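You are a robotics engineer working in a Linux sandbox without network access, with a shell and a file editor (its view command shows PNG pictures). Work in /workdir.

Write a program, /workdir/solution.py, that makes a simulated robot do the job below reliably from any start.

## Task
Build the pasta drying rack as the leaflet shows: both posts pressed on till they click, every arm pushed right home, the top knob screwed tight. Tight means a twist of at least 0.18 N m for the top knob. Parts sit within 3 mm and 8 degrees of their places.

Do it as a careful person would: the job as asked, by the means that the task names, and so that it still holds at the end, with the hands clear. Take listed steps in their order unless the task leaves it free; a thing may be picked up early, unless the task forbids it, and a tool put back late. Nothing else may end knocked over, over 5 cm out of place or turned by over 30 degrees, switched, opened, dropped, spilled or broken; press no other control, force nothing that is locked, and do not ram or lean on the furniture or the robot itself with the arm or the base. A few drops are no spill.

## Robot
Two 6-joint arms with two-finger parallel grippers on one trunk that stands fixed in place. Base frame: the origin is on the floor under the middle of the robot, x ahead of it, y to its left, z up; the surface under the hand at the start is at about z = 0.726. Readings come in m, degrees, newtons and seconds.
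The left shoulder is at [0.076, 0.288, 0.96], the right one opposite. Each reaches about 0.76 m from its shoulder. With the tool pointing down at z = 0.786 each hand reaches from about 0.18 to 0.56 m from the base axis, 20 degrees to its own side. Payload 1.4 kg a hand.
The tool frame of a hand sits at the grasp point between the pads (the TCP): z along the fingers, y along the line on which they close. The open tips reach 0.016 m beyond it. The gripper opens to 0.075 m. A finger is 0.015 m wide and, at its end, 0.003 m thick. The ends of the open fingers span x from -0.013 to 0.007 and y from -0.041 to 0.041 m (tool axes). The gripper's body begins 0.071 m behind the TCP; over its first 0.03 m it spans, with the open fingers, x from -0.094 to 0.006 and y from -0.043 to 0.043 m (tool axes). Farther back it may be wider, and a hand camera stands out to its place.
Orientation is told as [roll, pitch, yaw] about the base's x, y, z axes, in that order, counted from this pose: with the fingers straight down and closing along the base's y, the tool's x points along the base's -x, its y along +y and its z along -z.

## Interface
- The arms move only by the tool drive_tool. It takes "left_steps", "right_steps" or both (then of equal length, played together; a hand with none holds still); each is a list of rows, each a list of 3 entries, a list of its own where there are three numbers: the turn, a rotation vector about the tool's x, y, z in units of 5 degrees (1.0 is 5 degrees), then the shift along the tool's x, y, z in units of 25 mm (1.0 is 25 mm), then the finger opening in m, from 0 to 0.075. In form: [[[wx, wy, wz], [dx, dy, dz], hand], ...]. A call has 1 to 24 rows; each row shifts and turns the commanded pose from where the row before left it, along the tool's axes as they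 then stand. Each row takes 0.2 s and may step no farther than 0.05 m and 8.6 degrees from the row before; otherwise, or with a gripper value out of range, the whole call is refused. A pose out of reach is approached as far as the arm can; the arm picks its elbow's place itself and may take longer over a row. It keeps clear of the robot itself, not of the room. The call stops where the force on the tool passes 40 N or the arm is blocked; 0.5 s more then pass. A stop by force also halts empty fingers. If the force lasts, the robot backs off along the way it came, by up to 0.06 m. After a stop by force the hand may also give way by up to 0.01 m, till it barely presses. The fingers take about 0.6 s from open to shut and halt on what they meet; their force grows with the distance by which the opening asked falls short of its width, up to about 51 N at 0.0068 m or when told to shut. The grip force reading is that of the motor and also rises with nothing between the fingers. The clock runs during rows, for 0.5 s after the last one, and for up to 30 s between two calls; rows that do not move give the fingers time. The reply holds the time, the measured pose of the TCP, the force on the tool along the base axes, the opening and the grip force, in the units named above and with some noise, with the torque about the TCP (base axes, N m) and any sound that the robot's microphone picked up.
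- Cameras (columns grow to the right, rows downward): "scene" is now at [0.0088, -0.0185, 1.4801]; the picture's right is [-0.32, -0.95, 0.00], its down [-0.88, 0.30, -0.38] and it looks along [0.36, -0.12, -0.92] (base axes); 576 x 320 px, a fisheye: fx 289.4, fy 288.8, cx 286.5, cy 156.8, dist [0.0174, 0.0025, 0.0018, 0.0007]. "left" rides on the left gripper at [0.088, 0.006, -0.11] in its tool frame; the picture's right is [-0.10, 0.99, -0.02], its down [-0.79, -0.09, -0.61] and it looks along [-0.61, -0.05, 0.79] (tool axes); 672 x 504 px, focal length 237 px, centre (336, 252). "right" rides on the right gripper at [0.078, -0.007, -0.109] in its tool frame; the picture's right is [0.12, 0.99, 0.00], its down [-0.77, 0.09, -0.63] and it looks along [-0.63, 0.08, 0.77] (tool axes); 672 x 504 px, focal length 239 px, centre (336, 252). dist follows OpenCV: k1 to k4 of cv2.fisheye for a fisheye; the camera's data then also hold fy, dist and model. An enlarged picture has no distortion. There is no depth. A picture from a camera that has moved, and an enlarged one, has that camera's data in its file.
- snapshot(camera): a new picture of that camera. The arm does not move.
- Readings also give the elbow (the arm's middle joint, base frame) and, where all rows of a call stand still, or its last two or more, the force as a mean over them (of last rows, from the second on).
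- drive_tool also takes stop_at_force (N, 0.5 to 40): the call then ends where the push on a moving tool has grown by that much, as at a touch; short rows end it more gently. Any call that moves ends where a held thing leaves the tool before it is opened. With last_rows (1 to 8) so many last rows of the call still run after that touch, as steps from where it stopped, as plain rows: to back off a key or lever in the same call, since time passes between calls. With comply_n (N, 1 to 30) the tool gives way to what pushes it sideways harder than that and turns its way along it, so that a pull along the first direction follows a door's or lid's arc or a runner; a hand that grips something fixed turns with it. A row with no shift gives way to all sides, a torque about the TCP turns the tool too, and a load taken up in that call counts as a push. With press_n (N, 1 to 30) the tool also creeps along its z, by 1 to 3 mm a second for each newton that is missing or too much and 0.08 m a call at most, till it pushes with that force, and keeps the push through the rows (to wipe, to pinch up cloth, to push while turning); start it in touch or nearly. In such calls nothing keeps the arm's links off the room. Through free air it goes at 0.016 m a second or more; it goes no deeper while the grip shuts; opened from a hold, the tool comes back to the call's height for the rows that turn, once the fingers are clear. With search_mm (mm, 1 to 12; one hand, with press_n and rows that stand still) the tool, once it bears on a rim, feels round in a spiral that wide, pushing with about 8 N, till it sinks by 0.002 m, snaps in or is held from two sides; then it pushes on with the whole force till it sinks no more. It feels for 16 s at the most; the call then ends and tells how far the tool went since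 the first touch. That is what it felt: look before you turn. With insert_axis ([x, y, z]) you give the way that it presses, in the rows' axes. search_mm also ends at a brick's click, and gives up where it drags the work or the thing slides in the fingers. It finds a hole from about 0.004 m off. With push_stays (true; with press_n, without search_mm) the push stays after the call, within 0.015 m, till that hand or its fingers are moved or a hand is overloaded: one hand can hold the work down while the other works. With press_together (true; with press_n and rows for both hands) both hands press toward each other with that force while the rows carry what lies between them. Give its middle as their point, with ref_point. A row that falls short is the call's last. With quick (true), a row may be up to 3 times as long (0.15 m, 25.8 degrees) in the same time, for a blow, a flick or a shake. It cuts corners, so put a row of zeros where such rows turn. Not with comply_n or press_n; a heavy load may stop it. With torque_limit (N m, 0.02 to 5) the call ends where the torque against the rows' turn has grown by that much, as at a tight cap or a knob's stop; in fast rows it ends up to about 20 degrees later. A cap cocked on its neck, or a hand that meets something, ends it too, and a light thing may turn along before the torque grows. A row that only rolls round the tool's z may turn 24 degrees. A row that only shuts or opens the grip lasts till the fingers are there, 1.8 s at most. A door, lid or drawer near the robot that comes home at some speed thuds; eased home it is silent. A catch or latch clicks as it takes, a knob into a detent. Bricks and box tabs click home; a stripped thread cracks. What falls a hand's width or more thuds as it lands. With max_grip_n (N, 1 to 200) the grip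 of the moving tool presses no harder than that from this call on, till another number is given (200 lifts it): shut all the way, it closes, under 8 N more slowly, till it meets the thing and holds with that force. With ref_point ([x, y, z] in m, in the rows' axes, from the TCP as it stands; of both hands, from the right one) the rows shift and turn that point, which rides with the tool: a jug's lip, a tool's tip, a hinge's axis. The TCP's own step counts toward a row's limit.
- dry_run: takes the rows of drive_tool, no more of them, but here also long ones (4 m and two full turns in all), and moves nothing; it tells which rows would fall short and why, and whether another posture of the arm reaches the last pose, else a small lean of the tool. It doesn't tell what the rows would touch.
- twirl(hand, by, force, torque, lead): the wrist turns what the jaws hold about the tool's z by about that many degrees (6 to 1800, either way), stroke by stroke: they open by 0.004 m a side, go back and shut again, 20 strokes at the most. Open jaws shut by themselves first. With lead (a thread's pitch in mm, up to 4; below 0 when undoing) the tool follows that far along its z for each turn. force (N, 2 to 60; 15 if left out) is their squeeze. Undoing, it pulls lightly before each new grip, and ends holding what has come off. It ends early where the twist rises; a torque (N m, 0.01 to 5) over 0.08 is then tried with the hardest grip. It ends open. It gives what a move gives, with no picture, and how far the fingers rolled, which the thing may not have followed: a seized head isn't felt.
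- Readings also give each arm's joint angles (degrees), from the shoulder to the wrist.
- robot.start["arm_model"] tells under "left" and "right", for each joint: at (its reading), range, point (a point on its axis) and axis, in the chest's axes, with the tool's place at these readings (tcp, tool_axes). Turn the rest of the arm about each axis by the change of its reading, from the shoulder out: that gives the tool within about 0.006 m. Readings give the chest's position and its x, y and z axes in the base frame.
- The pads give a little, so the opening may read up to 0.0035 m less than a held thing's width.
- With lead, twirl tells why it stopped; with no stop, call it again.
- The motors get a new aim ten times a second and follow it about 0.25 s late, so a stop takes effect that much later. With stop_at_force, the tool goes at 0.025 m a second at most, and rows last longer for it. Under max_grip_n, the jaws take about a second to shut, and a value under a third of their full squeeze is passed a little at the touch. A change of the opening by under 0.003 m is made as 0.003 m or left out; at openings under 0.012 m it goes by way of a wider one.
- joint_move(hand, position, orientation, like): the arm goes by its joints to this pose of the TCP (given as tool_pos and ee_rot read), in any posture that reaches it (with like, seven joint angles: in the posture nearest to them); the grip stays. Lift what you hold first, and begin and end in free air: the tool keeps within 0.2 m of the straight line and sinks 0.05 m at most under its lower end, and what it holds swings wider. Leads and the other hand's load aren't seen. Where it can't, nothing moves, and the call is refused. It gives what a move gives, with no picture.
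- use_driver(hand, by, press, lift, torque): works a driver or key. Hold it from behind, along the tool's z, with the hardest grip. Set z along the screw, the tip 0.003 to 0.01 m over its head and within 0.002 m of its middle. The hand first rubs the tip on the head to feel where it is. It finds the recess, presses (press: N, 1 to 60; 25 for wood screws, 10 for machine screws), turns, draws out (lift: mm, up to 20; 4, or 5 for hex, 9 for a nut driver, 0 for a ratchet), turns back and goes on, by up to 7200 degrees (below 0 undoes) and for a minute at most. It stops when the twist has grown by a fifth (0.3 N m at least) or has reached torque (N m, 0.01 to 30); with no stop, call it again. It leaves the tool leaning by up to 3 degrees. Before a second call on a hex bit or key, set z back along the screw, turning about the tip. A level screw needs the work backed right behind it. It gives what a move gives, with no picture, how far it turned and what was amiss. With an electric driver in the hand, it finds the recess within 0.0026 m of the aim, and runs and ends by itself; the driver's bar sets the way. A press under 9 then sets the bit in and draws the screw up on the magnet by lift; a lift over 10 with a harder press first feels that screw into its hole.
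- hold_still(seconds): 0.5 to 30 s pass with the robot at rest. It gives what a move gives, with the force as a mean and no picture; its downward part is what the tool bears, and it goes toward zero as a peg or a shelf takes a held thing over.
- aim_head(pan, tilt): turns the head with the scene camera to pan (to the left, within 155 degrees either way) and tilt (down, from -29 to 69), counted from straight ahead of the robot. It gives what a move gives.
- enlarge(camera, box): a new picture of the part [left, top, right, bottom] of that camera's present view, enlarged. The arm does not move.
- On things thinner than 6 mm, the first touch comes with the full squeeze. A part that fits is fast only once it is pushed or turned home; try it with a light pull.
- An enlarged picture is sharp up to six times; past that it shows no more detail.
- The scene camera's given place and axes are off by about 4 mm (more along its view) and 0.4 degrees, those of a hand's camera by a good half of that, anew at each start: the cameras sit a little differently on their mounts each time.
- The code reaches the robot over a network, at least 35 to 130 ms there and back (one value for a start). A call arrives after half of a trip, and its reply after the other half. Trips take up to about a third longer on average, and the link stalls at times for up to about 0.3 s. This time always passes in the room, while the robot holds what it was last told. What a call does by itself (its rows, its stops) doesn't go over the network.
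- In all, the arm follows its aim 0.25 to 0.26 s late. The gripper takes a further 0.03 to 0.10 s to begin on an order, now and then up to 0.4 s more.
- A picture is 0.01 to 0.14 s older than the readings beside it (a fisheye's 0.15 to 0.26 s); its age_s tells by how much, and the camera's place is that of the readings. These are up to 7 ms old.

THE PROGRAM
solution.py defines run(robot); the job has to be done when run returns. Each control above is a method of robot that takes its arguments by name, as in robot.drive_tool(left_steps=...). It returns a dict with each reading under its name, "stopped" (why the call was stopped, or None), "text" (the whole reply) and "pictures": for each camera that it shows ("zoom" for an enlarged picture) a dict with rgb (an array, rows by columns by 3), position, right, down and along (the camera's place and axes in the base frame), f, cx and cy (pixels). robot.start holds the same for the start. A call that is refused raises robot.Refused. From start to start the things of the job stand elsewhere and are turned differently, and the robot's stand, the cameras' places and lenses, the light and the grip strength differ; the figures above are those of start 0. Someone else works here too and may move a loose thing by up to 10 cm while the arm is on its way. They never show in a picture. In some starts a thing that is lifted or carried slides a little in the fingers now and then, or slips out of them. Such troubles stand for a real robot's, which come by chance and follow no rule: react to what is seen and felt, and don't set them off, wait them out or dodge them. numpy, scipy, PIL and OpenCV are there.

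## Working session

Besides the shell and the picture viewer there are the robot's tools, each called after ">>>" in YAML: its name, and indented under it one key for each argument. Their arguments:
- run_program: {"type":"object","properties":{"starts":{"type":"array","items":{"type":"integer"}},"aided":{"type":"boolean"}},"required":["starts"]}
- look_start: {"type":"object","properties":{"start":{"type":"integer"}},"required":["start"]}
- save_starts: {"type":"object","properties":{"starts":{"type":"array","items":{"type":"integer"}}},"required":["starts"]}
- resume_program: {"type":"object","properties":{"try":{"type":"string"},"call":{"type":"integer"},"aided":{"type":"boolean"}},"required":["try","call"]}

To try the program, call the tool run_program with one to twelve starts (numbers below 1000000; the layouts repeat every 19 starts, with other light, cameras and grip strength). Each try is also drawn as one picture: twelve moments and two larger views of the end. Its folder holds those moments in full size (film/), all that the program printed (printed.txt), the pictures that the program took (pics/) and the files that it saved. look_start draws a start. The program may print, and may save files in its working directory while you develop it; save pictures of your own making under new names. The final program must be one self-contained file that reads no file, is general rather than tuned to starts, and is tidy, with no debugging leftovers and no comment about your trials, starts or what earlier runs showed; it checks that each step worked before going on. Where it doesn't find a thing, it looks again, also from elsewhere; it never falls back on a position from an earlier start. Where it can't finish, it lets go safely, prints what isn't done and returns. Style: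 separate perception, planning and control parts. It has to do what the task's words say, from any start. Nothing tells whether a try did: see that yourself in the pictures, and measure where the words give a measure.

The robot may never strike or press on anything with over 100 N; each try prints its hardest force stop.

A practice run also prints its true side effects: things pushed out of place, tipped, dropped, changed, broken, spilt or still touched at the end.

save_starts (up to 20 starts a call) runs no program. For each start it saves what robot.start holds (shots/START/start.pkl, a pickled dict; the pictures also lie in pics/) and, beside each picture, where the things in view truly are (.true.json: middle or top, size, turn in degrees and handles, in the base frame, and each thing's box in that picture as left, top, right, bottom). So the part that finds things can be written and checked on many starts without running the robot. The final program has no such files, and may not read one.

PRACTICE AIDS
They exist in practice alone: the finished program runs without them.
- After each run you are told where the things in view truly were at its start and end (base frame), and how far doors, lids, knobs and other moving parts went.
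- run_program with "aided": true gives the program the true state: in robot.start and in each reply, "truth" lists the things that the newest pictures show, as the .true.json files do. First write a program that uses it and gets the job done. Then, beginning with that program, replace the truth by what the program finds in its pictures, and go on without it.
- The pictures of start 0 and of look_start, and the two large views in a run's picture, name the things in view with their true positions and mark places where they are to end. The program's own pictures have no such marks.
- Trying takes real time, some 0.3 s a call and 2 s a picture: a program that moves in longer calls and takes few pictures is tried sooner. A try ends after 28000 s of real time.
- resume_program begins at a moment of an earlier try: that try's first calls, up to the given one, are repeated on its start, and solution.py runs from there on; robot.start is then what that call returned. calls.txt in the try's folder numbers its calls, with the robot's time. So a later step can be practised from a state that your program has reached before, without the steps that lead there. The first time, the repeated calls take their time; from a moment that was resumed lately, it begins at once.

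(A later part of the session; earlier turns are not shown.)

```bash
cd /workdir && cat src/g_planning.py src/h_control.py src/i_job.py
```

```text
# ======================================================================================
# Planning: clearances, routes and grasps
# ======================================================================================


class Trouble(Exception):
    """A step that didn't work."""


class Clearance:
    """Tells how far one arm, with what it carries, stays from everything else."""

    def __init__(self, world, hand, opening=None, ignore=(), load=None):
        self.world, self.hand = world, hand
        carried = world.carried(hand.tool)
        things = [p for p in world.parts if p not in carried] + [world.board, world.plate] + world.other(hand).bodies
        things = [t for t in things + [world.leaflet] if t is not None and t not in ignore]
        berth = lambda thing: 0 if isinstance(thing, Part) else 4 * MM if thing is world.leaflet else 12 * MM
        self.balls = np.vstack([place_balls(t.world, t.shape.balls) + (0, 0, 0, berth(t)) for t in things])
        half = (hand.width if opening is None else opening) / 2
        on_tool = [(np.eye(4), hand.tool), (hand.camera.local, hand.camera), *zip((shift(half * Y), shift(-half * Y)), hand.fingers)]
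        self.members = [(-1, hand.tool.local @ T, node.shape) for T, node in on_tool]
        self.members += [(i, np.eye(4), hand.limbs[i - 1].shape) for i in (2, 3)]
        if load is None:
            load = np.vstack([np.zeros((0, 4))] + [place_balls(inv(hand.tool.world), p.balls) for p in carried])
        self.load = place_balls(hand.tool.local, load)

    @staticmethod
    def _placed(frames, points):
        return points @ frames[:, :3, :3].transpose(0, 2, 1) + frames[:, None, :3, 3]

    def _near(self, centres, reach):
        return self.balls[(norm(self.balls[:, :3] - centres) - self.balls[:, 3]).min(0) < reach]

    def __call__(self, joints, enough=0.03):
        """The clearance at each row of joints, up to enough; it is negative also where the row is out of reach."""
        joints = np.nan_to_num(np.atleast_2d(joints), nan=9.0)
        links = self.hand.links(joints)
        room = np.where(self.hand.kinematics.margin(joints) > 0, enough, -1.0)
        for index, offset, shape in self.members:
            frames, spare = links[index] @ offset, max(shape.slack - 1.5 * MM, 0)
            corners = self._placed(frames, shape.corners)
            room = np.minimum(room, (corners[..., 2] - self.world.ground(corners)).min(1) - spare)
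            near = self._near(self._placed(frames, shape.centre[None]), shape.radius + enough)
            local = self._placed(inv(frames), near[:, :3])
            for planes in shape.pieces if len(near) else ():
                room = np.minimum(room, ((local @ planes[:, :3].T + planes[:, 3]).max(2) - near[:, 3]).min(1) - spare)
        for ball, centres in zip(self.load, self._placed(links[-1], self.load[:, :3]).transpose(1, 0, 2)):
            room = np.minimum(room, centres[:, 2] - self.world.ground(centres) - ball[3])
            room = np.minimum(room, (norm(self.balls[:, :3] - centres[:, None]) - self.balls[:, 3]).min(1) - ball[3])
        return room


def leg(start, goal, step=2.5 * DEG):
    return np.linspace(start, goal, 2 + int(norm(np.nan_to_num(goal - start) * (1, 1, 1, 0.6, 0.5, 0.4)) / step))


class Planner:
    """Chooses routes and grasps. It moves nothing."""

    def __init__(self, world):
        self.world = world
        self.random = np.random.default_rng(0)

    def rest_pose(self, hand):
        """Beside the shoulder, out of the head's view of the work."""
        return shift(0.23, 0.46 * hand.side, 0.98) @ turn(2, 40 * DEG * hand.side) @ turn(1, 170 * DEG)

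    def route(self, hand, goal, berth=0.025):
        """Joint waypoints from where the arm is to the goal's joints."""
        clearance, start = Clearance(self.world, hand), hand.joints
        ends = np.array([start, goal])
        tight = clearance(ends)
        if tight[1] < -2 * MM:
            raise Trouble(f"the {hand.name} hand can't get there")

        def clear(a, b):
            rows = leg(a, b)
            away = norm((rows[:, None] - ends) * (1, 1, 1, 0.6, 0.5, 0.4))
            return (clearance(rows) >= np.minimum(berth, (tight - 1.5 * MM + 0.06 * away).min(1))).all()

        def exits(joints):
            T = hand.pose_at(joints)
            ways = [0.06 * Z, 0.13 * Z, -0.08 * T[:3, 2], 0.08 * hand.side * Y, 0.08 * Z - 0.08 * T[:3, 2], -0.08 * X]
            return [joints] + [q for q in hand.solve(np.array([shift(way) @ T for way in ways])) if clear(joints, q)]

        if clear(start, goal):
            return [start, goal]
        pairs = sorted(itertools.product(exits(start), exits(goal)), key=lambda p: norm(np.diff([start, *p, goal], axis=0)).sum())
        for a, b in pairs:
            if clear(a, b):
                return [start, a, b, goal]
        for attempt in range(400):
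            a, b = pairs[self.random.integers(len(pairs))]
            via = a + self.random.uniform(0, 1, 6) * (b - a) + self.random.normal(0, (12 + attempt / 12) * DEG, 6)
            if clearance(via)[0] >= berth and abs(hand.pose_at(via)[1, 3]) < 0.55 and clear(a, via) and clear(via, b):
                return [start, a, via, b, goal]
        raise Trouble(f"no free route for the {hand.name} hand")

    def lookouts(self, hand, count):
        """Joints, as different as can be, from which the hand's camera overlooks its half of the board."""
        world, chosen, poses = self.world, [], []
        for _ in range(1500):
            target = place(world.board.world, (self.random.uniform(-0.03, 0.05), hand.side * self.random.uniform(0, 0.2), 0))
            slant, way, roll = self.random.uniform((125, -180, -180), (175, 180, 180)) * DEG
            camera = shift(target) @ turn(2, way) @ turn(1, slant) @ turn(2, roll) @ shift(0, 0.04, -self.random.uniform(0.26, 0.36))
            poses.append(camera @ inv(hand.mount))
        joints = hand.solve(np.array(poses))
        joints = joints[(hand.kinematics.margin(joints) > 15 * DEG) & (np.abs(joints[:, 4] - np.pi / 2) < 50 * DEG)]
        joints = joints[Clearance(world, hand)(joints, 0.06) >= 0.06]
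        chosen = [joints.mean(0)]
        for _ in range(count):
            chosen.append(joints[norm((joints[:, None] - chosen) / joints.std(0)).min(1).argmax()])
        return sorted(chosen[1:], key=lambda q: q[5])

    def grasps(self, part, heights, tilts, depths):
        """Tool poses in the part's frame, with the height, tilt and depth that each was made from."""
        if part.kind == "hub":
            ways = (np.arange(6) + 0.5) * np.pi / 3
        else:
            ways = heading(part.world[2, :3]) + np.arange(24) * np.pi / 12
        table = np.array(list(itertools.product(heights, tilts, depths, ways)), float)
        poses = turn(2, table[:, 3]) @ turn(1, table[:, 1] * DEG)
        poses[:, :3, 3] = np.outer(table[:, 0] * self.world.kit.mm, Z) - poses[:, :3, 2] * (16 - table[:, 2:3]) * MM
        return poses, table[:, :3]

    def choose(self, part, goals, style, hands, way_out=Z):
        """The best hand, grasp and goal with which a part can be picked up and brought to one of its goals."""
        world = self.world
        grasps, table = self.grasps(part, style.heights, style.tilts, style.depths)
        picks, options = part.world @ grasps, []
        base = style.cost(*table.T) + np.square(picks[:, 2, 1] / 0.25)
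        usable = np.flatnonzero((picks[:, 2, 2] < -0.1) & (np.abs(picks[:, 2, 1]) < 0.55))
        for hand in hands:
            first = np.minimum(hand.ease(picks[usable]), hand.ease(shift(HOVER * Z) @ picks[usable]))
            for goal in goals:
                second = np.minimum(hand.ease(goal @ grasps[usable]), hand.ease(shift(HOVER * way_out) @ goal @ grasps[usable]))
                cost = base[usable] + 2 * np.exp(-first / (8 * DEG)) + 4 * np.exp(-second / (12 * DEG))
                options += [(cost[k], hand, usable[k], goal) for k in np.flatnonzero((first > 2 * DEG) & (second > 4 * DEG))]
        opening = style.opening(world.kit)
        room = {hand: Clearance(world, hand, opening, load=np.zeros((0, 4))) for hand in hands}
        best, at_pick = (np.inf, None), {}
        for cost, hand, k, goal in sorted(options, key=lambda option: option[0]):
            if cost >= best[0]:
                break
            if (hand, k) not in at_pick:
                at_pick[hand, k] = room[hand](hand.solve(np.array([shift(t * HOVER * Z) @ picks[k] for t in (0, 0.3, 1)]))).min()
            if at_pick[hand, k] > 0.5 * MM and room[hand](hand.solve(goal @ grasps[k]))[0] > 2 * MM:
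                cost += 3 * np.exp(-at_pick[hand, k] / (1.5 * MM))
                best = min(best, (cost, (hand, grasps[k], goal, table[k])), key=lambda option: option[0])
        return best


HOVER = 0.05


class Style:
    """How a kind of part is best held. Heights run along its axis; a tilt of 180 degrees is straight from
    above, and less than that puts the hand's camera lower; depths tell how far the finger tips pass its axis."""

    def __init__(self, width, heights, tilts, best_tilt, depths):
        self.width, self.heights, self.tilts, self.best_tilt, self.depths = width, heights, tilts, best_tilt, depths

    def cost(self, height, tilt, depth):
        return np.abs(height - self.heights[0]) / 30 + np.square((tilt - self.best_tilt) / 30) + np.abs(depth - self.depths[0]) / 8

    def opening(self, kit):
        return min(Hand.OPEN, self.width * kit.mm + 18 * MM)


STYLES = {"long post": Style(26, (75, 55, 95, 120), range(100, 261, 10), 120, (12, 8, 6)),
          "hub": Style(52.5, (14,), range(100, 231, 10), 140, (12, 8, 5)),
          "short post": Style(26, (22,), range(100, 261, 10), 130, (12, 8, 6)),
          "knob": Style(30, (16,), range(140, 221, 10), 180, (10, 6)),
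          "arm": Style(11, (88, 78, 70), range(210, 271, 10), 240, (8, 6)),
          "foot": Style(42, (25,), range(150, 211, 10), 180, (6, 4))}


# ======================================================================================
# Control: driving the soft arms
# ======================================================================================


class Link:
    """Passes calls to the robot, and each reply's readings on to the world."""

    def __init__(self, robot, world):
        self.robot, self.world = robot, world
        self.start = self.reply = robot.start

    def call(self, name, **arguments):
        try:
            reply = getattr(self.robot, name)(**arguments)
        except self.robot.Refused as refusal:
            raise Trouble(f"the robot refused {name}: {refusal}") from None
        if "left_tool_pos" in reply:
            self.reply = reply
            for hand in self.world.hands:
                hand.update(reply)
        return reply


class Controller:
    """Moves the arms. It keeps track of each commanded pose, from which the rows of a call go on."""

    FRICTION = np.array([0.43, 0.38, 0.5, 0.62, 0.66, 0.6]) * DEG
    SCATTER = np.array([0.2, 0.17, 0.2, 0.13, 0.08, 0.08]) * DEG
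    STIFFNESS = np.array([80.0, 80.0, 80.0, 10.0, 10.0, 10.0])

    def __init__(self, link, world, planner):
        self.link, self.world, self.planner = link, world, planner

    @staticmethod
    def strides(hand, path):
        """The steps between rows of joints, where 1 is the longest that a row may take."""
        poses = hand.kinematics.forward(path)
        steps = inv(poses[:-1]) @ poses[1:]
        return np.maximum(norm(steps[:, :3, 3]) / 0.045, norm(rot_log(steps)) / (7.5 * DEG)) + 1e-9

    def play(self, paths, **options):
        """Commands each hand through its rows of joints, all together. Returns why it stopped, or None."""
        count = max(map(len, paths.values()))
        paths = {hand: np.array([self.commanded(hand), *path] + [path[-1]] * (count - len(path))) for hand, path in paths.items()}
        pieces = np.ceil(np.max([self.strides(*item) for item in paths.items()], 0) / 1.03).astype(int)
        steps = {}
        for hand, path in paths.items():
            rows = steps[hand.name + "_steps"] = []
            for T in hand.kinematics.forward(np.vstack([np.linspace(a, b, n + 1)[1:] for a, b, n in zip(path, path[1:], pieces)])):
                step, hand.aim = gap(inv(hand.aim) @ T).round(9), T
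                rows.append([(step[3:] / (5 * DEG)).tolist(), (step[:3] / 0.025).tolist(), float(hand.opening)])
        for first in range(0, pieces.sum(), 24):
            reply = self.link.call("drive_tool", **{key: rows[first:first + 24] for key, rows in steps.items()}, **options)
            if reply["stopped"] or any("hand out of reach" in key for key in reply):
                for hand in paths:
                    hand.aim = hand.reading
                return reply["stopped"] or "out of reach"
        return None

    def jump(self, hand, joints):
        """Lets the robot find its own way to these joints, which sets the commanded pose anew."""
        T = hand.kinematics.forward(joints)
        angles = Rotation.from_matrix(T[:3, :3] @ np.diag([-1.0, 1.0, -1.0])).as_euler("xyz", degrees=True)
        self.link.call("joint_move", hand=hand.name, position=T[:3, 3].tolist(), orientation=angles.tolist(),
                       like=np.insert(joints / DEG, 2, 0).tolist())
        hand.aim = T

    def lead(self, hand, joints, ways):
        """How far the command has to run ahead of joints that move these ways (-1 to 1), against friction and sag."""
        own = hand.kinematics.weight(joints) / self.STIFFNESS
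        load = -9.81 * (Kit.MASS[hand.held.kind] if hand.held else 0) * hand.kinematics.jacobian(joints)[2] / self.STIFFNESS
        return (self.FRICTION + 0.15 * np.abs(own + load)) * ways - 0.025 * own - load

    def rows(self, hand, waypoints, pace):
        """Rows along joint waypoints that start and end gently; pace 1 is the longest step allowed."""
        dense = np.vstack([leg(a, b, 0.5 * DEG) for a, b in zip(waypoints, waypoints[1:])])
        way, speed = np.r_[0, np.cumsum(self.strides(hand, dense))], [1.0]
        while sum(speed) * pace < way[-1]:
            count = len(speed) + 1
            speed = [min(1.0, (i + 1) / 3, (count - i) / 3) for i in range(count)]
        marks = np.cumsum(speed) / sum(speed) * way[-1]
        return np.array([np.interp(marks, way, column) for column in dense.T]).T

    def commanded(self, hand):
        return hand.kinematics.inverse(hand.aim)

    def travel(self, hand, goal):
        """Takes an arm to these joints by a free route."""
        route = self.planner.route(hand, goal)
        rows = self.rows(hand, [self.commanded(hand)] + route[1:], 0.7 if hand.held else 1.0)
        stop = self.play({hand: [*rows, goal + self.lead(hand, goal, np.clip((goal - route[-2]) / DEG, -0.7, 0.7)), goal, goal]})
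        if stop:
            raise Trouble(f"the {hand.name} hand was stopped on its way: {stop}")

    def glide(self, goals, pace=0.25):
        """Moves each hand's tool in a straight line to its goal."""
        paths = {}
        for hand, T in goals.items():
            line = hand.solve(np.array([blend(hand.tool.world, T, t) for t in np.linspace(0, 1, 8)]))
            if (hand.kinematics.margin(line) < -1.5 * DEG).any():
                raise Trouble(f"the {hand.name} hand can't reach along its line")
            rows = self.rows(hand, line, pace)
            ways = np.clip(np.diff(np.r_[line[:1], rows], axis=0) / (0.1 * DEG), -1, 1)
            led = [q + self.lead(hand, q, way) for q, way in zip(rows, ways)]
            paths[hand] = [*led, led[-1], rows[-1]]
        stop = self.play(paths)
        if stop:
            raise Trouble(f"a hand was stopped on its line: {stop}")

    def correction(self, hand, T, leeway):
        """How far a tool is from its goal, in leeways, and the steps of the fewest joints that make up for it.

        leeway tells what it may be off along and round the axes of the held part, or else of the tool.
        """
        point = hand.held.local if hand.held else np.eye(4)
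        now, R = hand.tool.world @ point, (T @ point)[:3, :3]
        weigh = block_diag(R.T, R.T) / leeway[:, None]
        slopes, miss = weigh @ hand.kinematics.jacobian(hand.joints, now[:3, 3]), weigh @ difference(T @ point, now)
        options = []
        for used in list(itertools.product((0, 1), repeat=6))[1:]:
            step = np.linalg.lstsq(np.r_[slopes * used, np.eye(6) / (10 * DEG)], np.r_[miss, np.zeros(6)], rcond=None)[0]
            options.append((np.hypot(3 * norm(miss - slopes @ step), norm(norm(slopes.T) * self.SCATTER * used)), step * used))
        return norm(miss), min(options, key=lambda option: option[0])[1]

    def tap(self, steps, learn=True):
        """Knocks joints over their friction by these steps, and learns how hard a knock that takes."""
        before, paths = {hand: hand.joints for hand in steps}, {}
        for hand, step in steps.items():
            q, ways = hand.joints, np.sign(step) * np.where(step > 0, *hand.stiction)
            knock = q + self.lead(hand, q, ways) + step + np.clip(0.2 * step, -0.2 * DEG, 0.2 * DEG)
            paths[hand] = [knock, knock, q + step + self.lead(hand, q, 0)]
        self.play(paths)
        for hand, step in steps.items():
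            log('tap', hand.name[0], (step / DEG).round(2), ((hand.joints - before[hand]) / DEG).round(2))
            if learn:
                went = (hand.joints - before[hand]) * np.sign(step)
                lack = np.where(went < 0.04 * DEG, np.maximum(np.abs(step), 0.13 * DEG), 0.5 * (np.abs(step) - went))
                change = np.clip(lack / (self.lead(hand, hand.joints, 1) - self.lead(hand, hand.joints, 0)), -0.2, 0.3)
                hand.stiction = np.clip(hand.stiction + change * np.array([step > 0, step < 0]), 0.5, 3)

    def settle(self, goals, leeway=units(1.5, 2), tries=8):
        """Taps the joints until each tool is within the leeway of its goal."""
        for _ in range(tries):
            fixes = {hand: self.correction(hand, T, leeway) for hand, T in goals.items()}
            steps = {hand: step for hand, (miss, step) in fixes.items() if miss > 1}
            if not steps:
                break
            self.tap(steps)

    def press(self, goals, forces):
        """Leans each tool toward its goal, where it would push with this force through the held part's end.

        Each joint is a spring, so each is commanded beyond its place by its own share of the force.
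        """
        paths = {}
        for hand, T in goals.items():
            joints = hand.solve(T)
            slopes = hand.kinematics.jacobian(joints, (T @ hand.held.local if hand.held else T)[:3, 3])
            ways = np.clip((joints - hand.joints) / (0.2 * DEG), -1, 1)
            aim = joints + slopes[:3].T @ forces[hand] / self.STIFFNESS + self.lead(hand, joints, 0.8 * ways)
            paths[hand] = [*np.linspace(self.commanded(hand), aim, 3)[1:], aim, aim]
        return self.play(paths)

    def grip(self, openings, **options):
        for hand, opening in openings.items():
            hand.opening = opening
        self.play({hand: [self.commanded(hand)] * 3 for hand in openings}, **options)


# ======================================================================================
# The job
# ======================================================================================


class Job:
    def __init__(self, robot):
        self.world = World(robot.start)
        self.link = Link(robot, self.world)
        self.planner = Planner(self.world)
        self.eyes = Eyes(self.link, self.world)
        self.control = Controller(self.link, self.world, self.planner)

    def rest(self, hand):
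        hand.tool.local = np.eye(4)
        self.control.travel(hand, hand.solve(self.planner.rest_pose(hand)))

    def prepare(self):
        world = self.world
        for hand in world.hands:
            self.control.jump(hand, hand.solve(self.planner.rest_pose(hand)))
        self.link.call("aim_head", pan=0, tilt=58)
        self.link.call("hold_still", seconds=0.5)
        tiles = self.eyes.first_survey()
        sights = {hand: [] for hand in world.hands}
        for hand in world.hands:
            for joints in self.planner.lookouts(hand, 6):
                self.control.travel(hand, joints)
                view = self.eyes.sight(hand, not sights[hand])
                sights[hand] += [view] * (view is not None)
            self.rest(hand)
        return self.eyes.calibrate(tiles, sights)
```

```bash
cd /workdir && cat dev/steps.py dev/t.py dev/harness.py dev/mk
```

```text
def respun(A, B):
    """The turn about z that brings pose A nearest to pose B."""
    M = (inv(A) @ B)[:3, :3]
    return turn(2, np.arctan2(M[1, 0] - M[0, 1], M[0, 0] + M[1, 1]))
def st(h):
    say(h.name[0],'p',(h.tool.world[:3,3]/MM).round(1),'F',h.force,'w %.1f'%(h.width/MM),'q',(h.joints/DEG).round())
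def sup(fit,*groups): return ' '.join('/'.join('%.2f(%d)'%fit.support(g,p) for p in fit.pictures) for g in groups)
def pick(job,hand,part,grasp):
    w,c,e=job.world,job.control,job.eyes
    T=part.world@grasp
    hand.opening=STYLES[part.kind].opening(w.kit)
    c.travel(hand,hand.solve(shift(HOVER*Z)@T));c.jump(hand,hand.joints+c.lead(hand,hand.joints,0))
    fit=e.watch([hand],part.corners,w.parts+[w.board],{part:loose_spread(part)/4},25*MM);show(fit,'hov')
    say('hover',sup(fit,[part],None),mm(hand.tool.local))
    if part.kind!='hub': grasp=respun(part.world,T@inv(grasp))@grasp
    T=part.world@grasp
    c.glide({hand:T});c.settle({hand:T});log('miss',mm(inv(T)@hand.tool.world))
    c.grip({hand:0})
    part.attach(hand.tool);hand.held=part
    c.glide({hand:shift(HOVER*Z)@T})
    fit=e.watch([hand],part.corners,[part],{part:spread(2,3,inv(part.local))});show(fit,'held')
    say('held',sup(fit,[part]),mm(grasp@part.local),'w %.1f'%(hand.width/MM))
def best_seat(job,hand,under,seats):
    room=Clearance(job.world,hand,load=np.zeros((0,4)));G=inv(hand.held.local)
    def cost(seat):
        q=hand.solve(np.array([under.world@seat@shift(t*0.06*Z)@G for t in (0,0.5,1)]))
        return np.exp(-hand.kinematics.margin(q).min()/(12*DEG))+np.exp(-max(room(q).min(),-0.05)/(6*MM))
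    return min(seats,key=cost)
class Mate:
    def __init__(s,hand,under,seat):
        s.hand,s.part,s.under,s.seat=hand,hand.held,under,seat;s.entry=Kit.ENTRY[s.part.kind]*under.kit.mm
    @property
    def home(s): return s.under.world@s.seat
    @property
    def offset(s): return gap(inv(s.home)@s.part.world)
    def tool_at(s,depth): return s.home@shift(depth*Z)@inv(s.part.local)
    def __repr__(s): return str((s.offset/units(1,1)).round(1))
def look(job,mates,tag='mate',yaw=1.5,across=2):
    w=job.world;foot=mates[0].under.chain()[-1];rack=w.carried(foot)
    pts=lambda m,a,b:place(m.home,[[0,0,m.entry-a],[0,0,m.entry+b]])
    pics=[job.eyes.shoot(m.hand,pts(m,0.05,0.04),28*MM) for m in mates]+[job.eyes.shoot(None,np.vstack([pts(m,0.05,0.06) for m in mates]+[m.part.corners for m in mates]),25*MM)]
    free={foot:foot.level_spread(across,0.2,0.1,yaw),**{p:spread(0.15,(0.2,0.2,1)) for p in rack if p is not foot}}
    for m in mates: free.update({m.hand.tool:Eyes.PLAY,m.part:spread(0.7,1,inv(m.part.local))})
    fit=Fit(pics,rack+[m.part for m in mates],free,w.bodies()).run();show(fit,tag)
    say('look',sup(fit,rack,[m.part for m in mates]),*mates,'doubt %.2f'%(fit.doubt(mates[0].part,mates[0].under,mates[0].part.world[:3,3])/MM))
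def align(job,mates):
    c=job.control
    for m in mates:
        c.travel(m.hand,m.hand.solve(m.tool_at(m.entry+0.02)));c.jump(m.hand,m.hand.joints+c.lead(m.hand,m.hand.joints,0))
    look(job,mates)
    c.glide({m.hand:m.tool_at(m.entry+0.006) for m in mates})
    for i in range(3):
        c.settle({m.hand:m.tool_at(m.entry+0.0025) for m in mates},units((0.6,0.6,1.5),2));log('settled',*mates)
        look(job,mates)
        if all(norm(m.offset[:2])<0.8*MM and norm(m.offset[3:])<2.5*DEG for m in mates): break
def enter(job,mates,n=3):
    c=job.control
    for i in range(n):
        c.tap({m.hand:c.correction(m.hand,m.tool_at(m.offset[2]-0.003),units((0.6,0.6,0.8),2))[1] for m in mates},False);say('enter',*mates)
def push(job,mates,most=26,step=4):
    c=job.control;F=0
    while F<=most:
        z=np.array([m.offset[2] for m in mates])
        c.press({m.hand:m.tool_at(max(m.offset[2]-0.004,-0.003-F*0.0002)) for m in mates},{m.hand:-F*m.home[:3,2] for m in mates})
        say('push',F,*mates,*[m.hand.force.round(1) for m in mates])
        if job.link.reply.get('heard'): break
        if (z-[m.offset[2] for m in mates]).mean()<1.5*MM or DEV.get('mock'): F+=step if F else 2
    for f in (min(F,most)/2,0): c.press({m.hand:m.tool_at(m.offset[2]+0.001) for m in mates},{m.hand:-f*m.home[:3,2] for m in mates})
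def release(job,mates):
    c=job.control
    c.grip({m.hand:STYLES[m.part.kind].opening(job.world.kit) for m in mates})
    for m in mates: m.part.attach(m.under);m.hand.held=None
    c.glide({m.hand:m.hand.tool.world@shift(-0.05*Z) for m in mates})
def brief(r,h):
    return {k:v for k,v in r.items() if v is not None and not any(t in k for t in STD)}
def arm_seats(w,k): return [w.kit.seats('arm','hub')[k]@turn(2,a*DEG) for a in range(0,360,5)]
def fetch_arm(job,h,hub,k):
    w=job.world;opts=[]
    for p in sorted(w.loose('arm'),key=lambda p:-p.middle[1]*h.side)[:2]:
        T=p.world
        for F in (T,T@shift(Kit.HEIGHT['arm']*w.kit.mm*Z)@turn(0,np.pi)):
            p.world=F=frame(F[:3,2],-Z,F[:3,3])
            opts.append(job.planner.choose(p,[hub.world@w.kit.seats('arm','hub')[k]@turn(2,a*DEG) for a in (0,-15,15)],STYLES['arm'],[h])+(p,F))
    cost,(h,G,goal,tb),p,F=min(opts,key=lambda o:o[0]);p.world=F;say(cost,h.name,tb)
    pick(job,h,p,G)
    return Mate(h,hub,inv(hub.world)@goal)
def hole(hub,az): return int(np.round((az*DEG-heading(hub.world[:3,0]))/(np.pi/3)))%6
def run(robot):
    Proxy(robot);job=load('027/hub');w=job.world;DEV['loud']=1;c=job.control
    hub=[p for p in w.parts if p.kind=='hub' and p.parent][0];h=w.hands[0];foot=hub.chain()[-1]
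    m=[fetch_arm(job,h,hub,hole(hub,80))]
    align(job,m);st(h);save(job,'over')
    for i in range(3):
        enter(job,m,2);look(job,m,across=4);say(foot.middle/MM)
    save(job,'in')

class _P(pickle.Pickler):
    def persistent_id(s,o):
        if isinstance(o,Proxy): return 'robot'
        if isinstance(o,type) and globals().get(o.__name__) is o: return o.__name__
class _U(pickle.Unpickler):
    def persistent_load(s,p): return DEV.get('robot') if p=='robot' else globals()[p]
DEV={'n':0,'img':0}
STD=('tool_pos','ee_rot','force','ft_torque','width','joint angles','elbow','chest','head pan','time_s','text','pictures','joints allow','truth','times; it has')
def log(*a):
    with open('dev.txt','a') as f: print('#%d'%DEV['n'],*a,file=f)
def say(*a): print('#%d'%DEV['n'],*a);log(*a)
class Proxy:
    def __init__(s,r): s._r=r;s.start=r.start;s.Refused=r.Refused;DEV['robot']=s
    def __getattr__(s,name):
        def f(**k):
            DEV['n']+=1;r=getattr(s._r,name)(**k)
            x={a:b for a,b in r.items() if b is not None and not any(t in a for t in STD)}
            if name=='drive_tool' and DEV.get('job'):
                with open('jl.txt','a') as f:
                    for h in DEV['job'].world.hands:
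                        if h.name+'_steps' in k: print(DEV['n'],h.side,int(h.held is not None),*h.kinematics.inverse(h.aim),*h.kinematics.inverse(read_pose(r,h.name)),*r.get(h.name+'_mean force',r[h.name+'_force']),*r[h.name+'_ft_torque'],*np.delete(r[h.name+'_joint angles'],2),*r['chest position'],*np.ravel(r['chest axes']),file=f)
            if x: (say if DEV.get('loud') else log)(name,str(x)[:500])
            return r
        return f
def save(job,tag):
    with open(f'ck_{tag}.pkl','wb') as f: _P(f).dump((DEV['n'],job))
    log('checkpoint',tag)
def load(path):
    import glob
    with open(glob.glob('/workdir/runs/'+path.replace('/','*/ck_')+'.pkl')[0],'rb') as f: DEV['n'],job=_U(f).load()
    DEV['job']=job
    for h in job.world.hands:
        if not hasattr(h,'stiction'): h.stiction=np.tile([1.6, 1.2, 1.0, 1.15, 1.1, 1.2], (2, 1))
        if DEV.get('mock'): DEV['robot']._r.state(h)
    return job
def show(fit,tag=''):
    for i,p in enumerate(fit.pictures): cv2.imwrite('f%04d_%03d_%s%d.jpg'%(DEV['n'],DEV['img'],tag,i),draw(fit,p),[1,92])
    if DEV.get('keep',1):
        for p in fit.pictures: p._levels={}
        with open('k%04d_%03d_%s.pkl'%(DEV['n'],DEV['img'],tag),'wb') as f: _P(f).dump((fit,DEV['job'].world))
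    DEV['img']+=1
def mm(T): return (gap(T)/units(1,1)).round(1)
#!/bin/sh
cd /workdir; cat src/[a-z]_*.py dev/base.py dev/harness.py dev/steps.py ${1:-dev/t.py} > solution.py; python -m py_compile solution.py
```

```bash
cd /workdir && cat src/e_survey.py dev/base.py dev/mock.py dev/ld.py dev/ed.py dev/mz.py
```

```text
# ======================================================================================
# Perception: finding the parts on the table
# ======================================================================================


class PlanView:
    """Pictures laid onto a level plane, with maps of brightness and colour relative to the table's."""

    STEP = 2 * MM

    def __init__(self, pictures, z):
        x, y = np.meshgrid(np.arange(0.1, 0.95, self.STEP), np.arange(-0.7, 0.7, self.STEP), indexing="ij")
        self.grid, self.eye = np.stack([x, y, np.full_like(x, z)], -1), pictures[0].camera.world[:3, 3]
        colour, total = 0, 1e-9
        for picture in pictures:
            pixels = picture.project(self.grid)
            weight = np.minimum(pixels, picture.size - 1 - pixels).min(-1, keepdims=True).clip(0) ** 2
            colour, total = colour + weight * tone(picture.sample(1.0, pixels)), total + weight
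        seen = total[..., 0] > 0.1
        colour = np.float32((colour / total - np.median((colour / total)[seen], 0)) * seen[..., None])
        self.light, self.warm, self.purple = colour[..., 0], colour[..., 1], -colour[..., 1] / 2 - colour[..., 2]

    def _blur(self, image, metres):
        return cv2.GaussianBlur(image, (0, 0), metres / self.STEP)

    def _peaks(self, score, least, apart):
        size = 2 * int(apart / self.STEP) + 1
        rows, columns = np.nonzero((score >= cv2.dilate(score, np.ones((size, size)))) & (score > least))
        order = np.argsort(-score[rows, columns])
        return list(zip(rows[order], columns[order]))

    def spots(self, image, radius, least):
        """Points where a round patch stands out from its surroundings, the clearest first."""
        score = self._blur(image, 0.5 * radius) - self._blur(image, 1.3 * radius)
        return [self.grid[at] for at in self._peaks(score, least, 1.5 * radius)]

    def holes(self, radius):
        """Points that are darker than a whole ring round them, the clearest first."""
        size = round(radius / self.STEP)
        ring = cv2.circle(np.zeros((2 * size + 1,) * 2, np.uint8), (size, size), size, 1)
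        return [self.grid[at] for at in self._peaks(cv2.erode(self.light, ring) - self._blur(self.light, 2.5 * MM), 0.1, radius)]

    def bars(self, image, length, width, least, headings=np.arange(0, 180, 3) * DEG):
        """Middles and headings of bars that stand out from both their sides, the clearest first."""
        rows, columns = image.shape
        side = int(np.hypot(rows, columns))
        a, b, band = (2 * int(size / self.STEP / 2) + 1 for size in (length, width, 6 * MM))
        best, way = np.zeros_like(image), np.zeros_like(image)
        for angle in headings:
            M = cv2.getRotationMatrix2D((columns / 2, rows / 2), 90 - angle / DEG, 1)
            M[:, 2] += (side - columns) / 2, (side - rows) / 2
            turned = cv2.warpAffine(image, M, (side, side))
            flanks = [np.roll(cv2.blur(turned, (a, band)), k * (b // 2 + band), 0) for k in (-1, 1)]
            score = cv2.blur(turned, (a, b)) - np.maximum(*flanks)
            score = cv2.warpAffine(score, M, (columns, rows), flags=cv2.WARP_INVERSE_MAP | cv2.INTER_LINEAR)
            way[score > best] = angle
            best = np.maximum(best, score)
        return [(self.grid[at], float(way[at])) for at in self._peaks(best, least, 6 * MM)]

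    def board(self):
        """The pose of the middle of the board's far edge and the board's width, or None."""
        mask = cv2.morphologyEx(np.uint8(self.purple > 0.13), cv2.MORPH_OPEN, np.ones((3, 3)))
        mask[self.grid[..., 0] < 0.2] = 0
        count, labels, stats, _ = cv2.connectedComponentsWithStats(mask)
        if count < 2 or stats[1:, 4].max() * self.STEP ** 2 < 0.05:
            return None
        points = self.grid[labels == 1 + stats[1:, 4].argmax()]
        centre, size, angle = cv2.minAreaRect(np.float32(points[:, :2]))
        angle = wrap(angle * DEG + (size[0] > size[1]) * np.pi / 2, np.pi)
        return shift(*centre, points[0, 2]) @ turn(2, angle) @ shift(min(size) / 2 * X), max(size)

    def lifted(self, point, z):
        """The point at height z that looks as if it lay at this point of the plane."""
        return self.eye + (point - self.eye) * (z - self.eye[2]) / (point[2] - self.eye[2])

    def at(self, image, points):
        """The values of a map where these points appear."""
        flat = self.eye + (points - self.eye) * (self.grid[0, 0, 2] - self.eye[2]) / (points - self.eye)[:, 2:]
        cells = np.clip(np.round((flat - self.grid[0, 0])[:, :2] / self.STEP), 0, np.array(image.shape) - 1)
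        return image[tuple(cells.astype(int).T)]


def best_fit(pictures, part, guesses, unsure, blockers, capture=True):
    """Fits a part from each guessed pose and leaves it where most edges agree. Returns their share."""
    results = []
    for guess in guesses:
        part.world = guess
        near = [p for p in pictures if p.shows(p.project(part.corners)).any()]
        fit = Fit(near, [part], {part: unsure(part)}, blockers).run(capture)
        bare = sum(Trace(p, part, [part]).seen for p in near)
        results.append((fit.support(tolerance=0.35)[0] * min(1, 2 * sum(t.seen for t in fit.traces) / (bare + 1)), part.local))
    share, part.local = max(results, key=lambda result: result[0])
    return share


def spun(T, count=4):
    """A six-sided part's pose turned about its own axis to all that look different."""
    return [T @ turn(2, k * np.pi / 3 / count) for k in range(count)]


def loose_spread(part):
    """How far a loose part may lie from a first guess: it may rest on the board's edge or on a rail."""
    tilt = {"foot": 0.3, "arm": 0.5, "long post": 1.0}.get(part.kind, 5.0)
    along = (0, 0, 8 * (part.shape.pale and abs(part.world[2, 2]) < 0.5))
    return part.level_spread(3, 0.25 * tilt, tilt, 8) + spread(along, (0, 0, 10))


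class Survey:
    """Finds loose things in pictures: colour suggests places, and a part's edges have to confirm them."""

    ENOUGH, SURE = 0.6, 0.76

    def __init__(self, world, pictures):
        self.world, self.pictures, self.kit = world, pictures, world.kit
        self.view = PlanView(pictures, world.top + 12 * MM)
        self.pale = cv2.morphologyEx(self.view.warm, cv2.MORPH_TOPHAT, np.ones((31, 31))).clip(0, 0.7)

    def _standing(self, seed, height, yaws, flipped=None):
        """Poses of an upright part that shows the seed at this height of its own."""
        ground = self.world.ground(self.view.lifted(seed, self.world.top + height * MM))
        at = self.view.lifted(seed, ground + height * self.kit.mm)
        over = np.eye(4) if flipped is None else shift(flipped * self.kit.mm * Z) @ turn(0, np.pi)
        return [shift(at[0], at[1], ground) @ turn(2, yaw * DEG) @ over for yaw in yaws]

    def _lying(self, seed, height, middle, headings):
        """Poses of a lying part that shows the seed so far along its axis; across the board's edge it slants."""
        poses = []
        for way in headings:
            back, front = (self.world.ground(seed + k * (20 + middle) * MM * turn(2, way)[:3, 0]) for k in (-1, 1))
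            rests = {(self.world.ground(seed), 0), ((back + front) / 2, np.arctan2(front - back, 2 * middle * MM))}
            for ground, slant in rests:
                at = self.view.lifted(seed, ground + height * self.kit.mm)
                poses.append(shift(at) @ turn(2, way) @ turn(1, np.pi / 2 - slant) @ shift(-middle * self.kit.mm * Z))
        return poses

    def _seeds(self, kind):
        """Places that look like this kind of part, each with poses to try there; usual poses come first."""
        view, mm, all_round = self.view, self.kit.mm, np.arange(0, 360, 24) * DEG
        if kind == "arm":
            return [(at, [T for middle in (70, 52, 88) for T in self._lying(at, self.world.arm_height(at), middle, [way])])
                    for at, way in view.bars(self.pale, 140 * mm, 10 * mm, 0.12)]
        if kind == "long post":
            return [(at, self._lying(at, 13, 78.5, [way, way + np.pi]))
                    for at, way in view.bars(self.pale, 128 * mm, 26 * mm, 0.15, np.arange(0, 180, 6) * DEG)]
        if kind in ("foot", "hub"):
            around = wreath((55 if kind == "foot" else 15) * mm, 0, 0, 12)[:, :3]
            holes = [at for at in view.holes(11 * mm) if np.mean(view.at(view.purple, at + around) < 0.22) > 0.8]
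            usual = [(at, self._standing(at, Kit.HEIGHT[kind], (0, 20, 40))) for at in holes]
            rare = [(at, self._standing(at, 24.3, (0, 20, 40), 24.3)
                     + self._lying(view.lifted(at, at[2] + 26 * mm), 26.25, 14, all_round)) for at in holes]
            return usual + rare * (kind == "hub")
        blobs = view.spots(self.pale, 15 * mm, 0.1)
        if kind == "short post":
            return [(at, self._standing(at, 22, (0, 30)) + self._lying(at, 13, 20, all_round)) for at in blobs]
        return ([(at, self._standing(at, 15, [0])) for at in blobs]
                + [(at, self._standing(at, 15, [0], 29) + self._lying(at, 15, 15, all_round[::2])) for at in blobs])

    def _taken(self, points, others):
        """The share of these points at which a known part accounts for what is seen."""
        far = np.array([self.view.lifted(point, self.world.top - 20 * MM) for point in points])
        covers = [p.shape.hides(place(inv(p.world), self.view.eye), place(inv(p.world), far), 2 * MM) for p in others]
        return np.mean(np.any(covers, 0))

    def _filled(self, part):
        """How well the inside of a part's outline has the colour of its wood."""
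        inside = np.r_[part.balls[:, :3], (0.3 * part.middle + 0.7 * part.corners)[::4]]
        wood = self.view.at(self.pale, inside) > 0.15 if part.shape.pale else self.view.at(self.view.purple, inside) < 0.22
        return min(1.0, wood.mean() / (0.5 if part.kind == "arm" else 0.7 if part.shape.pale else 0.92))

    def find(self, kind, count, unsure=loose_spread):
        """Up to so many parts of a kind that the world doesn't know of yet, the surest first."""
        found, blockers = {}, self.world.bodies()
        for at, guesses in self._seeds(kind):
            sure = [part for part in found if found[part] > self.SURE]
            if len(sure) >= count:
                break
            part = Part(kind, self.kit, guesses[0])
            claim = part.balls[::4, :3] if kind == "arm" else [at]
            if not self.world.plausible(at) or self._taken(claim, self.world.parts + sure) > 0.4:
                continue
            share = best_fit(self.pictures, part, guesses, unsure, blockers)
            if share > 0.7 * self.ENOUGH and kind not in ("arm", "knob"):
                share = best_fit(self.pictures, part, spun(part.world), unsure, blockers)
            share *= self._filled(part)
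            rivals = [other for other in found if self._taken(claim, [other]) > 0.4]
            if share > max([self.ENOUGH] + [found[other] for other in rivals]):
                found = {**{other: found[other] for other in found if other not in rivals}, part: share}
                part.share = share
        return sorted(found, key=found.get, reverse=True)[:count]

    def gauge(self):
        """The kit's scale at which the foot stands on the board, or None if the foot isn't seen."""
        eye = self.view.eye
        sight = lambda part: spread((0, 0, 25), 0, inv(part.world) @ frame(eye - part.middle, X, part.middle))
        for foot in self.find("foot", 1, lambda part: loose_spread(part) + sight(part)):
            return self.kit.mm / MM * (eye[2] - self.world.top) / (eye[2] - foot.world[2, 3])

    def leaflet(self):
        """The pose of the middle of the leaflet's lower edge, or None."""
        view, board = self.view, self.world.board.world
        behind = place(inv(board), view.grid)[..., 0] - Kit.BOARD[0] * self.kit.mm
        edges = cv2.Canny(np.uint8(np.clip(128 + 100 * view.light, 0, 255)), 20, 40) * (behind > 0.012) * (behind < 0.35)
        edges = cv2.dilate(edges, np.ones((3, 1)))
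        lines = cv2.HoughLinesP(edges, 1, DEG / 4, 80, minLineLength=80, maxLineGap=3)
        poses, steps, window = [], np.arange(-0.4, 0.4, view.STEP), np.ones(int(Leaflet.WIDTH / view.STEP))
        for u0, v0, u1, v1 in [] if lines is None else lines[:, 0]:
            a, b = view.grid[v0, u0], view.grid[v1, u1]
            line, way = (a + b) / 2 + np.outer(steps, unit(b - a)), wrap(heading(b - a) - np.pi / 2, np.pi)
            cover = np.convolve(view.at(edges, line) > 0, window / len(window), "same")
            if cover.max() > 0.8 and abs(way - heading(board[:3, 0])) < 45 * DEG:
                poses.append(shift(view.lifted(line[cover > cover.max() - 0.01].mean(0), self.world.table)) @ turn(2, way))
        return min(poses, key=lambda T: (T[:3, 3] - board[:3, 3]) @ board[:3, 0], default=None)


import time, pickle, os
np.set_printoptions(precision=3,suppress=True,linewidth=170)
def TP(p,e=(0,0,0)): return read_pose({'a_ee_rot':e,'a_tool_pos':p},'a')
def rpy_of(T): return Rotation.from_matrix(T[:3,:3]@np.diag([-1.,1,-1])).as_euler('xyz',degrees=True)
def proj(c,P):
    P=np.atleast_2d(P)-c['position'];x,y,z=P@c['right'],P@c['down'],P@c['along']
    if c.get('model')=='fisheye':
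        r=np.hypot(x,y);th=np.arctan2(r,z);k=c['dist'];td=th*(1+k[0]*th**2+k[1]*th**4+k[2]*th**6+k[3]*th**8)
        return np.c_[c['cx']+c['f']*td*x/r,c['cy']+c['fy']*td*y/r]
    return np.c_[c['cx']+c['f']*x/z,c['cy']+c['f']*y/z]
def campose(c): return pose(Rotation.from_matrix(np.c_[c['right'],c['down'],c['along']]).as_matrix(),c['position'])
def draw(fit,pic,gamma=0.65,up=1):
    im=(255*(pic.rgb[:,:,::-1]/255.)**gamma).astype(np.uint8).copy()
    if up!=1: im=cv2.resize(im,None,fx=up,fy=up,interpolation=cv2.INTER_CUBIC)
    for t in fit.traces:
        if t.picture is pic:
            tr=t.match(np.hypot(0.5*t.per_mm,2.0))[1] if hasattr(t,'values') else np.ones(len(t))
            for p,w in zip(t.project(),tr):
                cv2.circle(im,tuple(int(round(x*8)) for x in np.clip((p+0.5)*up-0.5,-5000,5000)),7,(0,255,0) if w>0.25 else (0,0,255),-1,cv2.LINE_AA,3)
    return im
def sheet(ims,cols,name='/workdir/view/a.png',sc=1):
    ims=[cv2.resize(a,None,fx=sc,fy=sc,interpolation=cv2.INTER_AREA) for a in ims]
    H=max(a.shape[0] for a in ims);W=max(a.shape[1] for a in ims)
    o=np.zeros((H*((len(ims)+cols-1)//cols),W*cols,3),np.uint8)
    for k,a in enumerate(ims): o[k//cols*H:k//cols*H+a.shape[0],k%cols*W:k%cols*W+a.shape[1]]=a
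    cv2.imwrite(name,o)
def truth(s):
    import json
    th={}
    for c in ['scene','left','right']:
        for t in json.load(open(f'/workdir/shots/{s%19}/pics/000_{c}.true.json'))['things']: th[(t['name'],tuple(t['centre']))]=t
    return list(th.values())
def loadpic(path):
    import json
    c={k:(np.array(v) if isinstance(v,list) else v) for k,v in json.load(open(path+'.json')).items()}
    c['rgb']=cv2.imread(path+'.png')[:,:,::-1].copy();return c
# smoke test of dev/t.py on a kinematic stand-in with blank pictures
exec(open('/workdir/dev/ld.py').read())
class Mock:
    class Refused(Exception): pass
    def __init__(s): s.start=pickle.load(open('/workdir/shots/0/start.pkl','rb'));s.t=0;s.st={}
    def state(s,h): return s.st.setdefault(h.name,{'T':h.aim if h.aim is not None else h.reading,'q':h.joints,'w':h.width})
    def reply(s,**x):
        r={'stopped':None,'text':'','time_s':s.t,'chest position':[0,0,.96],'chest axes':np.eye(3)}
        for h in DEV['job'].world.hands:
            z=s.state(h);T=h.kinematics.forward(z['q']);n=h.name
            r.update({n+'_tool_pos':T[:3,3],n+'_ee_rot':rpy_of(T),n+'_force':[0,0,0],n+'_ft_torque':[0,0,0],n+'_width':z['w'],n+'_grip_force':0,n+'_joint angles':np.insert(z['q']/DEG,2,0)})
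        return {**r,**x}
    def follow(s,h):
        z=s.state(h);c=h.kinematics.inverse(z['T']);assert not np.isnan(c).any(),'out of reach'
        lead=DEV['job'].control.lead
        z['q']=np.clip(z['q'],c-lead(h,c,1),c-lead(h,c,-1))
    def drive_tool(s,**k):
        for h in DEV['job'].world.hands:
            z=s.state(h)
            for w,d,g in k.get(h.name+'_steps',[]):
                assert norm(w)*5<8.6 and norm(d)*25<50
                z['T']=z['T']@nudge(np.r_[np.array(d)*.025,np.array(w)*5*DEG]);s.follow(h);z['w']=max(g,DEV.get('width',0.01));s.t+=0.2
        s.t+=0.5;return s.reply()
    def joint_move(s,hand,position,orientation,like=None):
        h=DEV['job'].world.hands[hand=='right'];s.state(h)['T']=TP(position,orientation);s.follow(h);return s.reply()
    def enlarge(s,camera,box):
        T=DEV['job'].world.head.world
        return {'pictures':{'zoom':dict(rgb=np.zeros((504,672,3),np.uint8),f=500.,cx=336,cy=252,position=T[:3,3],right=T[:3,0],down=T[:3,1],along=T[:3,2])}}
    def __getattr__(s,n): return lambda **k:s.reply()
if __name__=='__main__':
    os.makedirs('/tmp/mock',exist_ok=True);os.chdir('/tmp/mock');os.system('rm -f *')
    f='/workdir/'+(sys.argv[1] if len(sys.argv)>1 else 'dev/t.py');exec(compile(open(f).read(),f,'exec'));DEV['mock']=1
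    run(Mock())
import glob,sys,os
os.environ["OPENBLAS_NUM_THREADS"]="1"
for f in sorted(glob.glob('/workdir/src/[a-z]_*.py'))+['/workdir/dev/base.py','/workdir/dev/harness.py','/workdir/dev/steps.py']: exec(compile(open(f).read(),f,'exec'))
def edit(path,*pairs):
    s=open(path).read()
    for a,b in zip(pairs[::2],pairs[1::2]):
        assert s.count(a)>=1,('missing',a)
        s=s.replace(a,b)
    open(path,'w').write(s)
def cut(path,a,b,new):
    s=open(path).read();i=s.index(a);j=s.index(b,i+1) if b else len(s)
    open(path,'w').write(s[:i]+new+s[j:])
import cv2,glob,numpy as np,sys
# usage: mz.py run pattern cols [scale] [from] [to]
run=sorted(glob.glob(f'/workdir/runs/{sys.argv[1]}*'))[-1]
f=sorted(glob.glob(f'{run}/{sys.argv[2]}'),key=lambda s:(len(s.split('/')[-1].split('_')[0]),s));c=int(sys.argv[3]);sc=float(sys.argv[4]) if len(sys.argv)>4 else 1
if len(sys.argv)>5: f=f[int(sys.argv[5]):int(sys.argv[6]) if len(sys.argv)>6 else None]
i=[cv2.resize(cv2.imread(x),None,fx=sc,fy=sc,interpolation=cv2.INTER_AREA) for x in f]
H=max(a.shape[0] for a in i);W=max(a.shape[1] for a in i)
o=np.zeros((H*((len(i)+c-1)//c),W*c,3),np.uint8)
for k,a in enumerate(i):
    cv2.putText(a,f[k].split('/')[-1][:-4],(3,14),0,0.45,(0,255,255),1)
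    o[k//c*H:k//c*H+a.shape[0],k%c*W:k%c*W+a.shape[1]]=a
cv2.imwrite('/workdir/view/a.png',o);print(len(f),o.shape)
```

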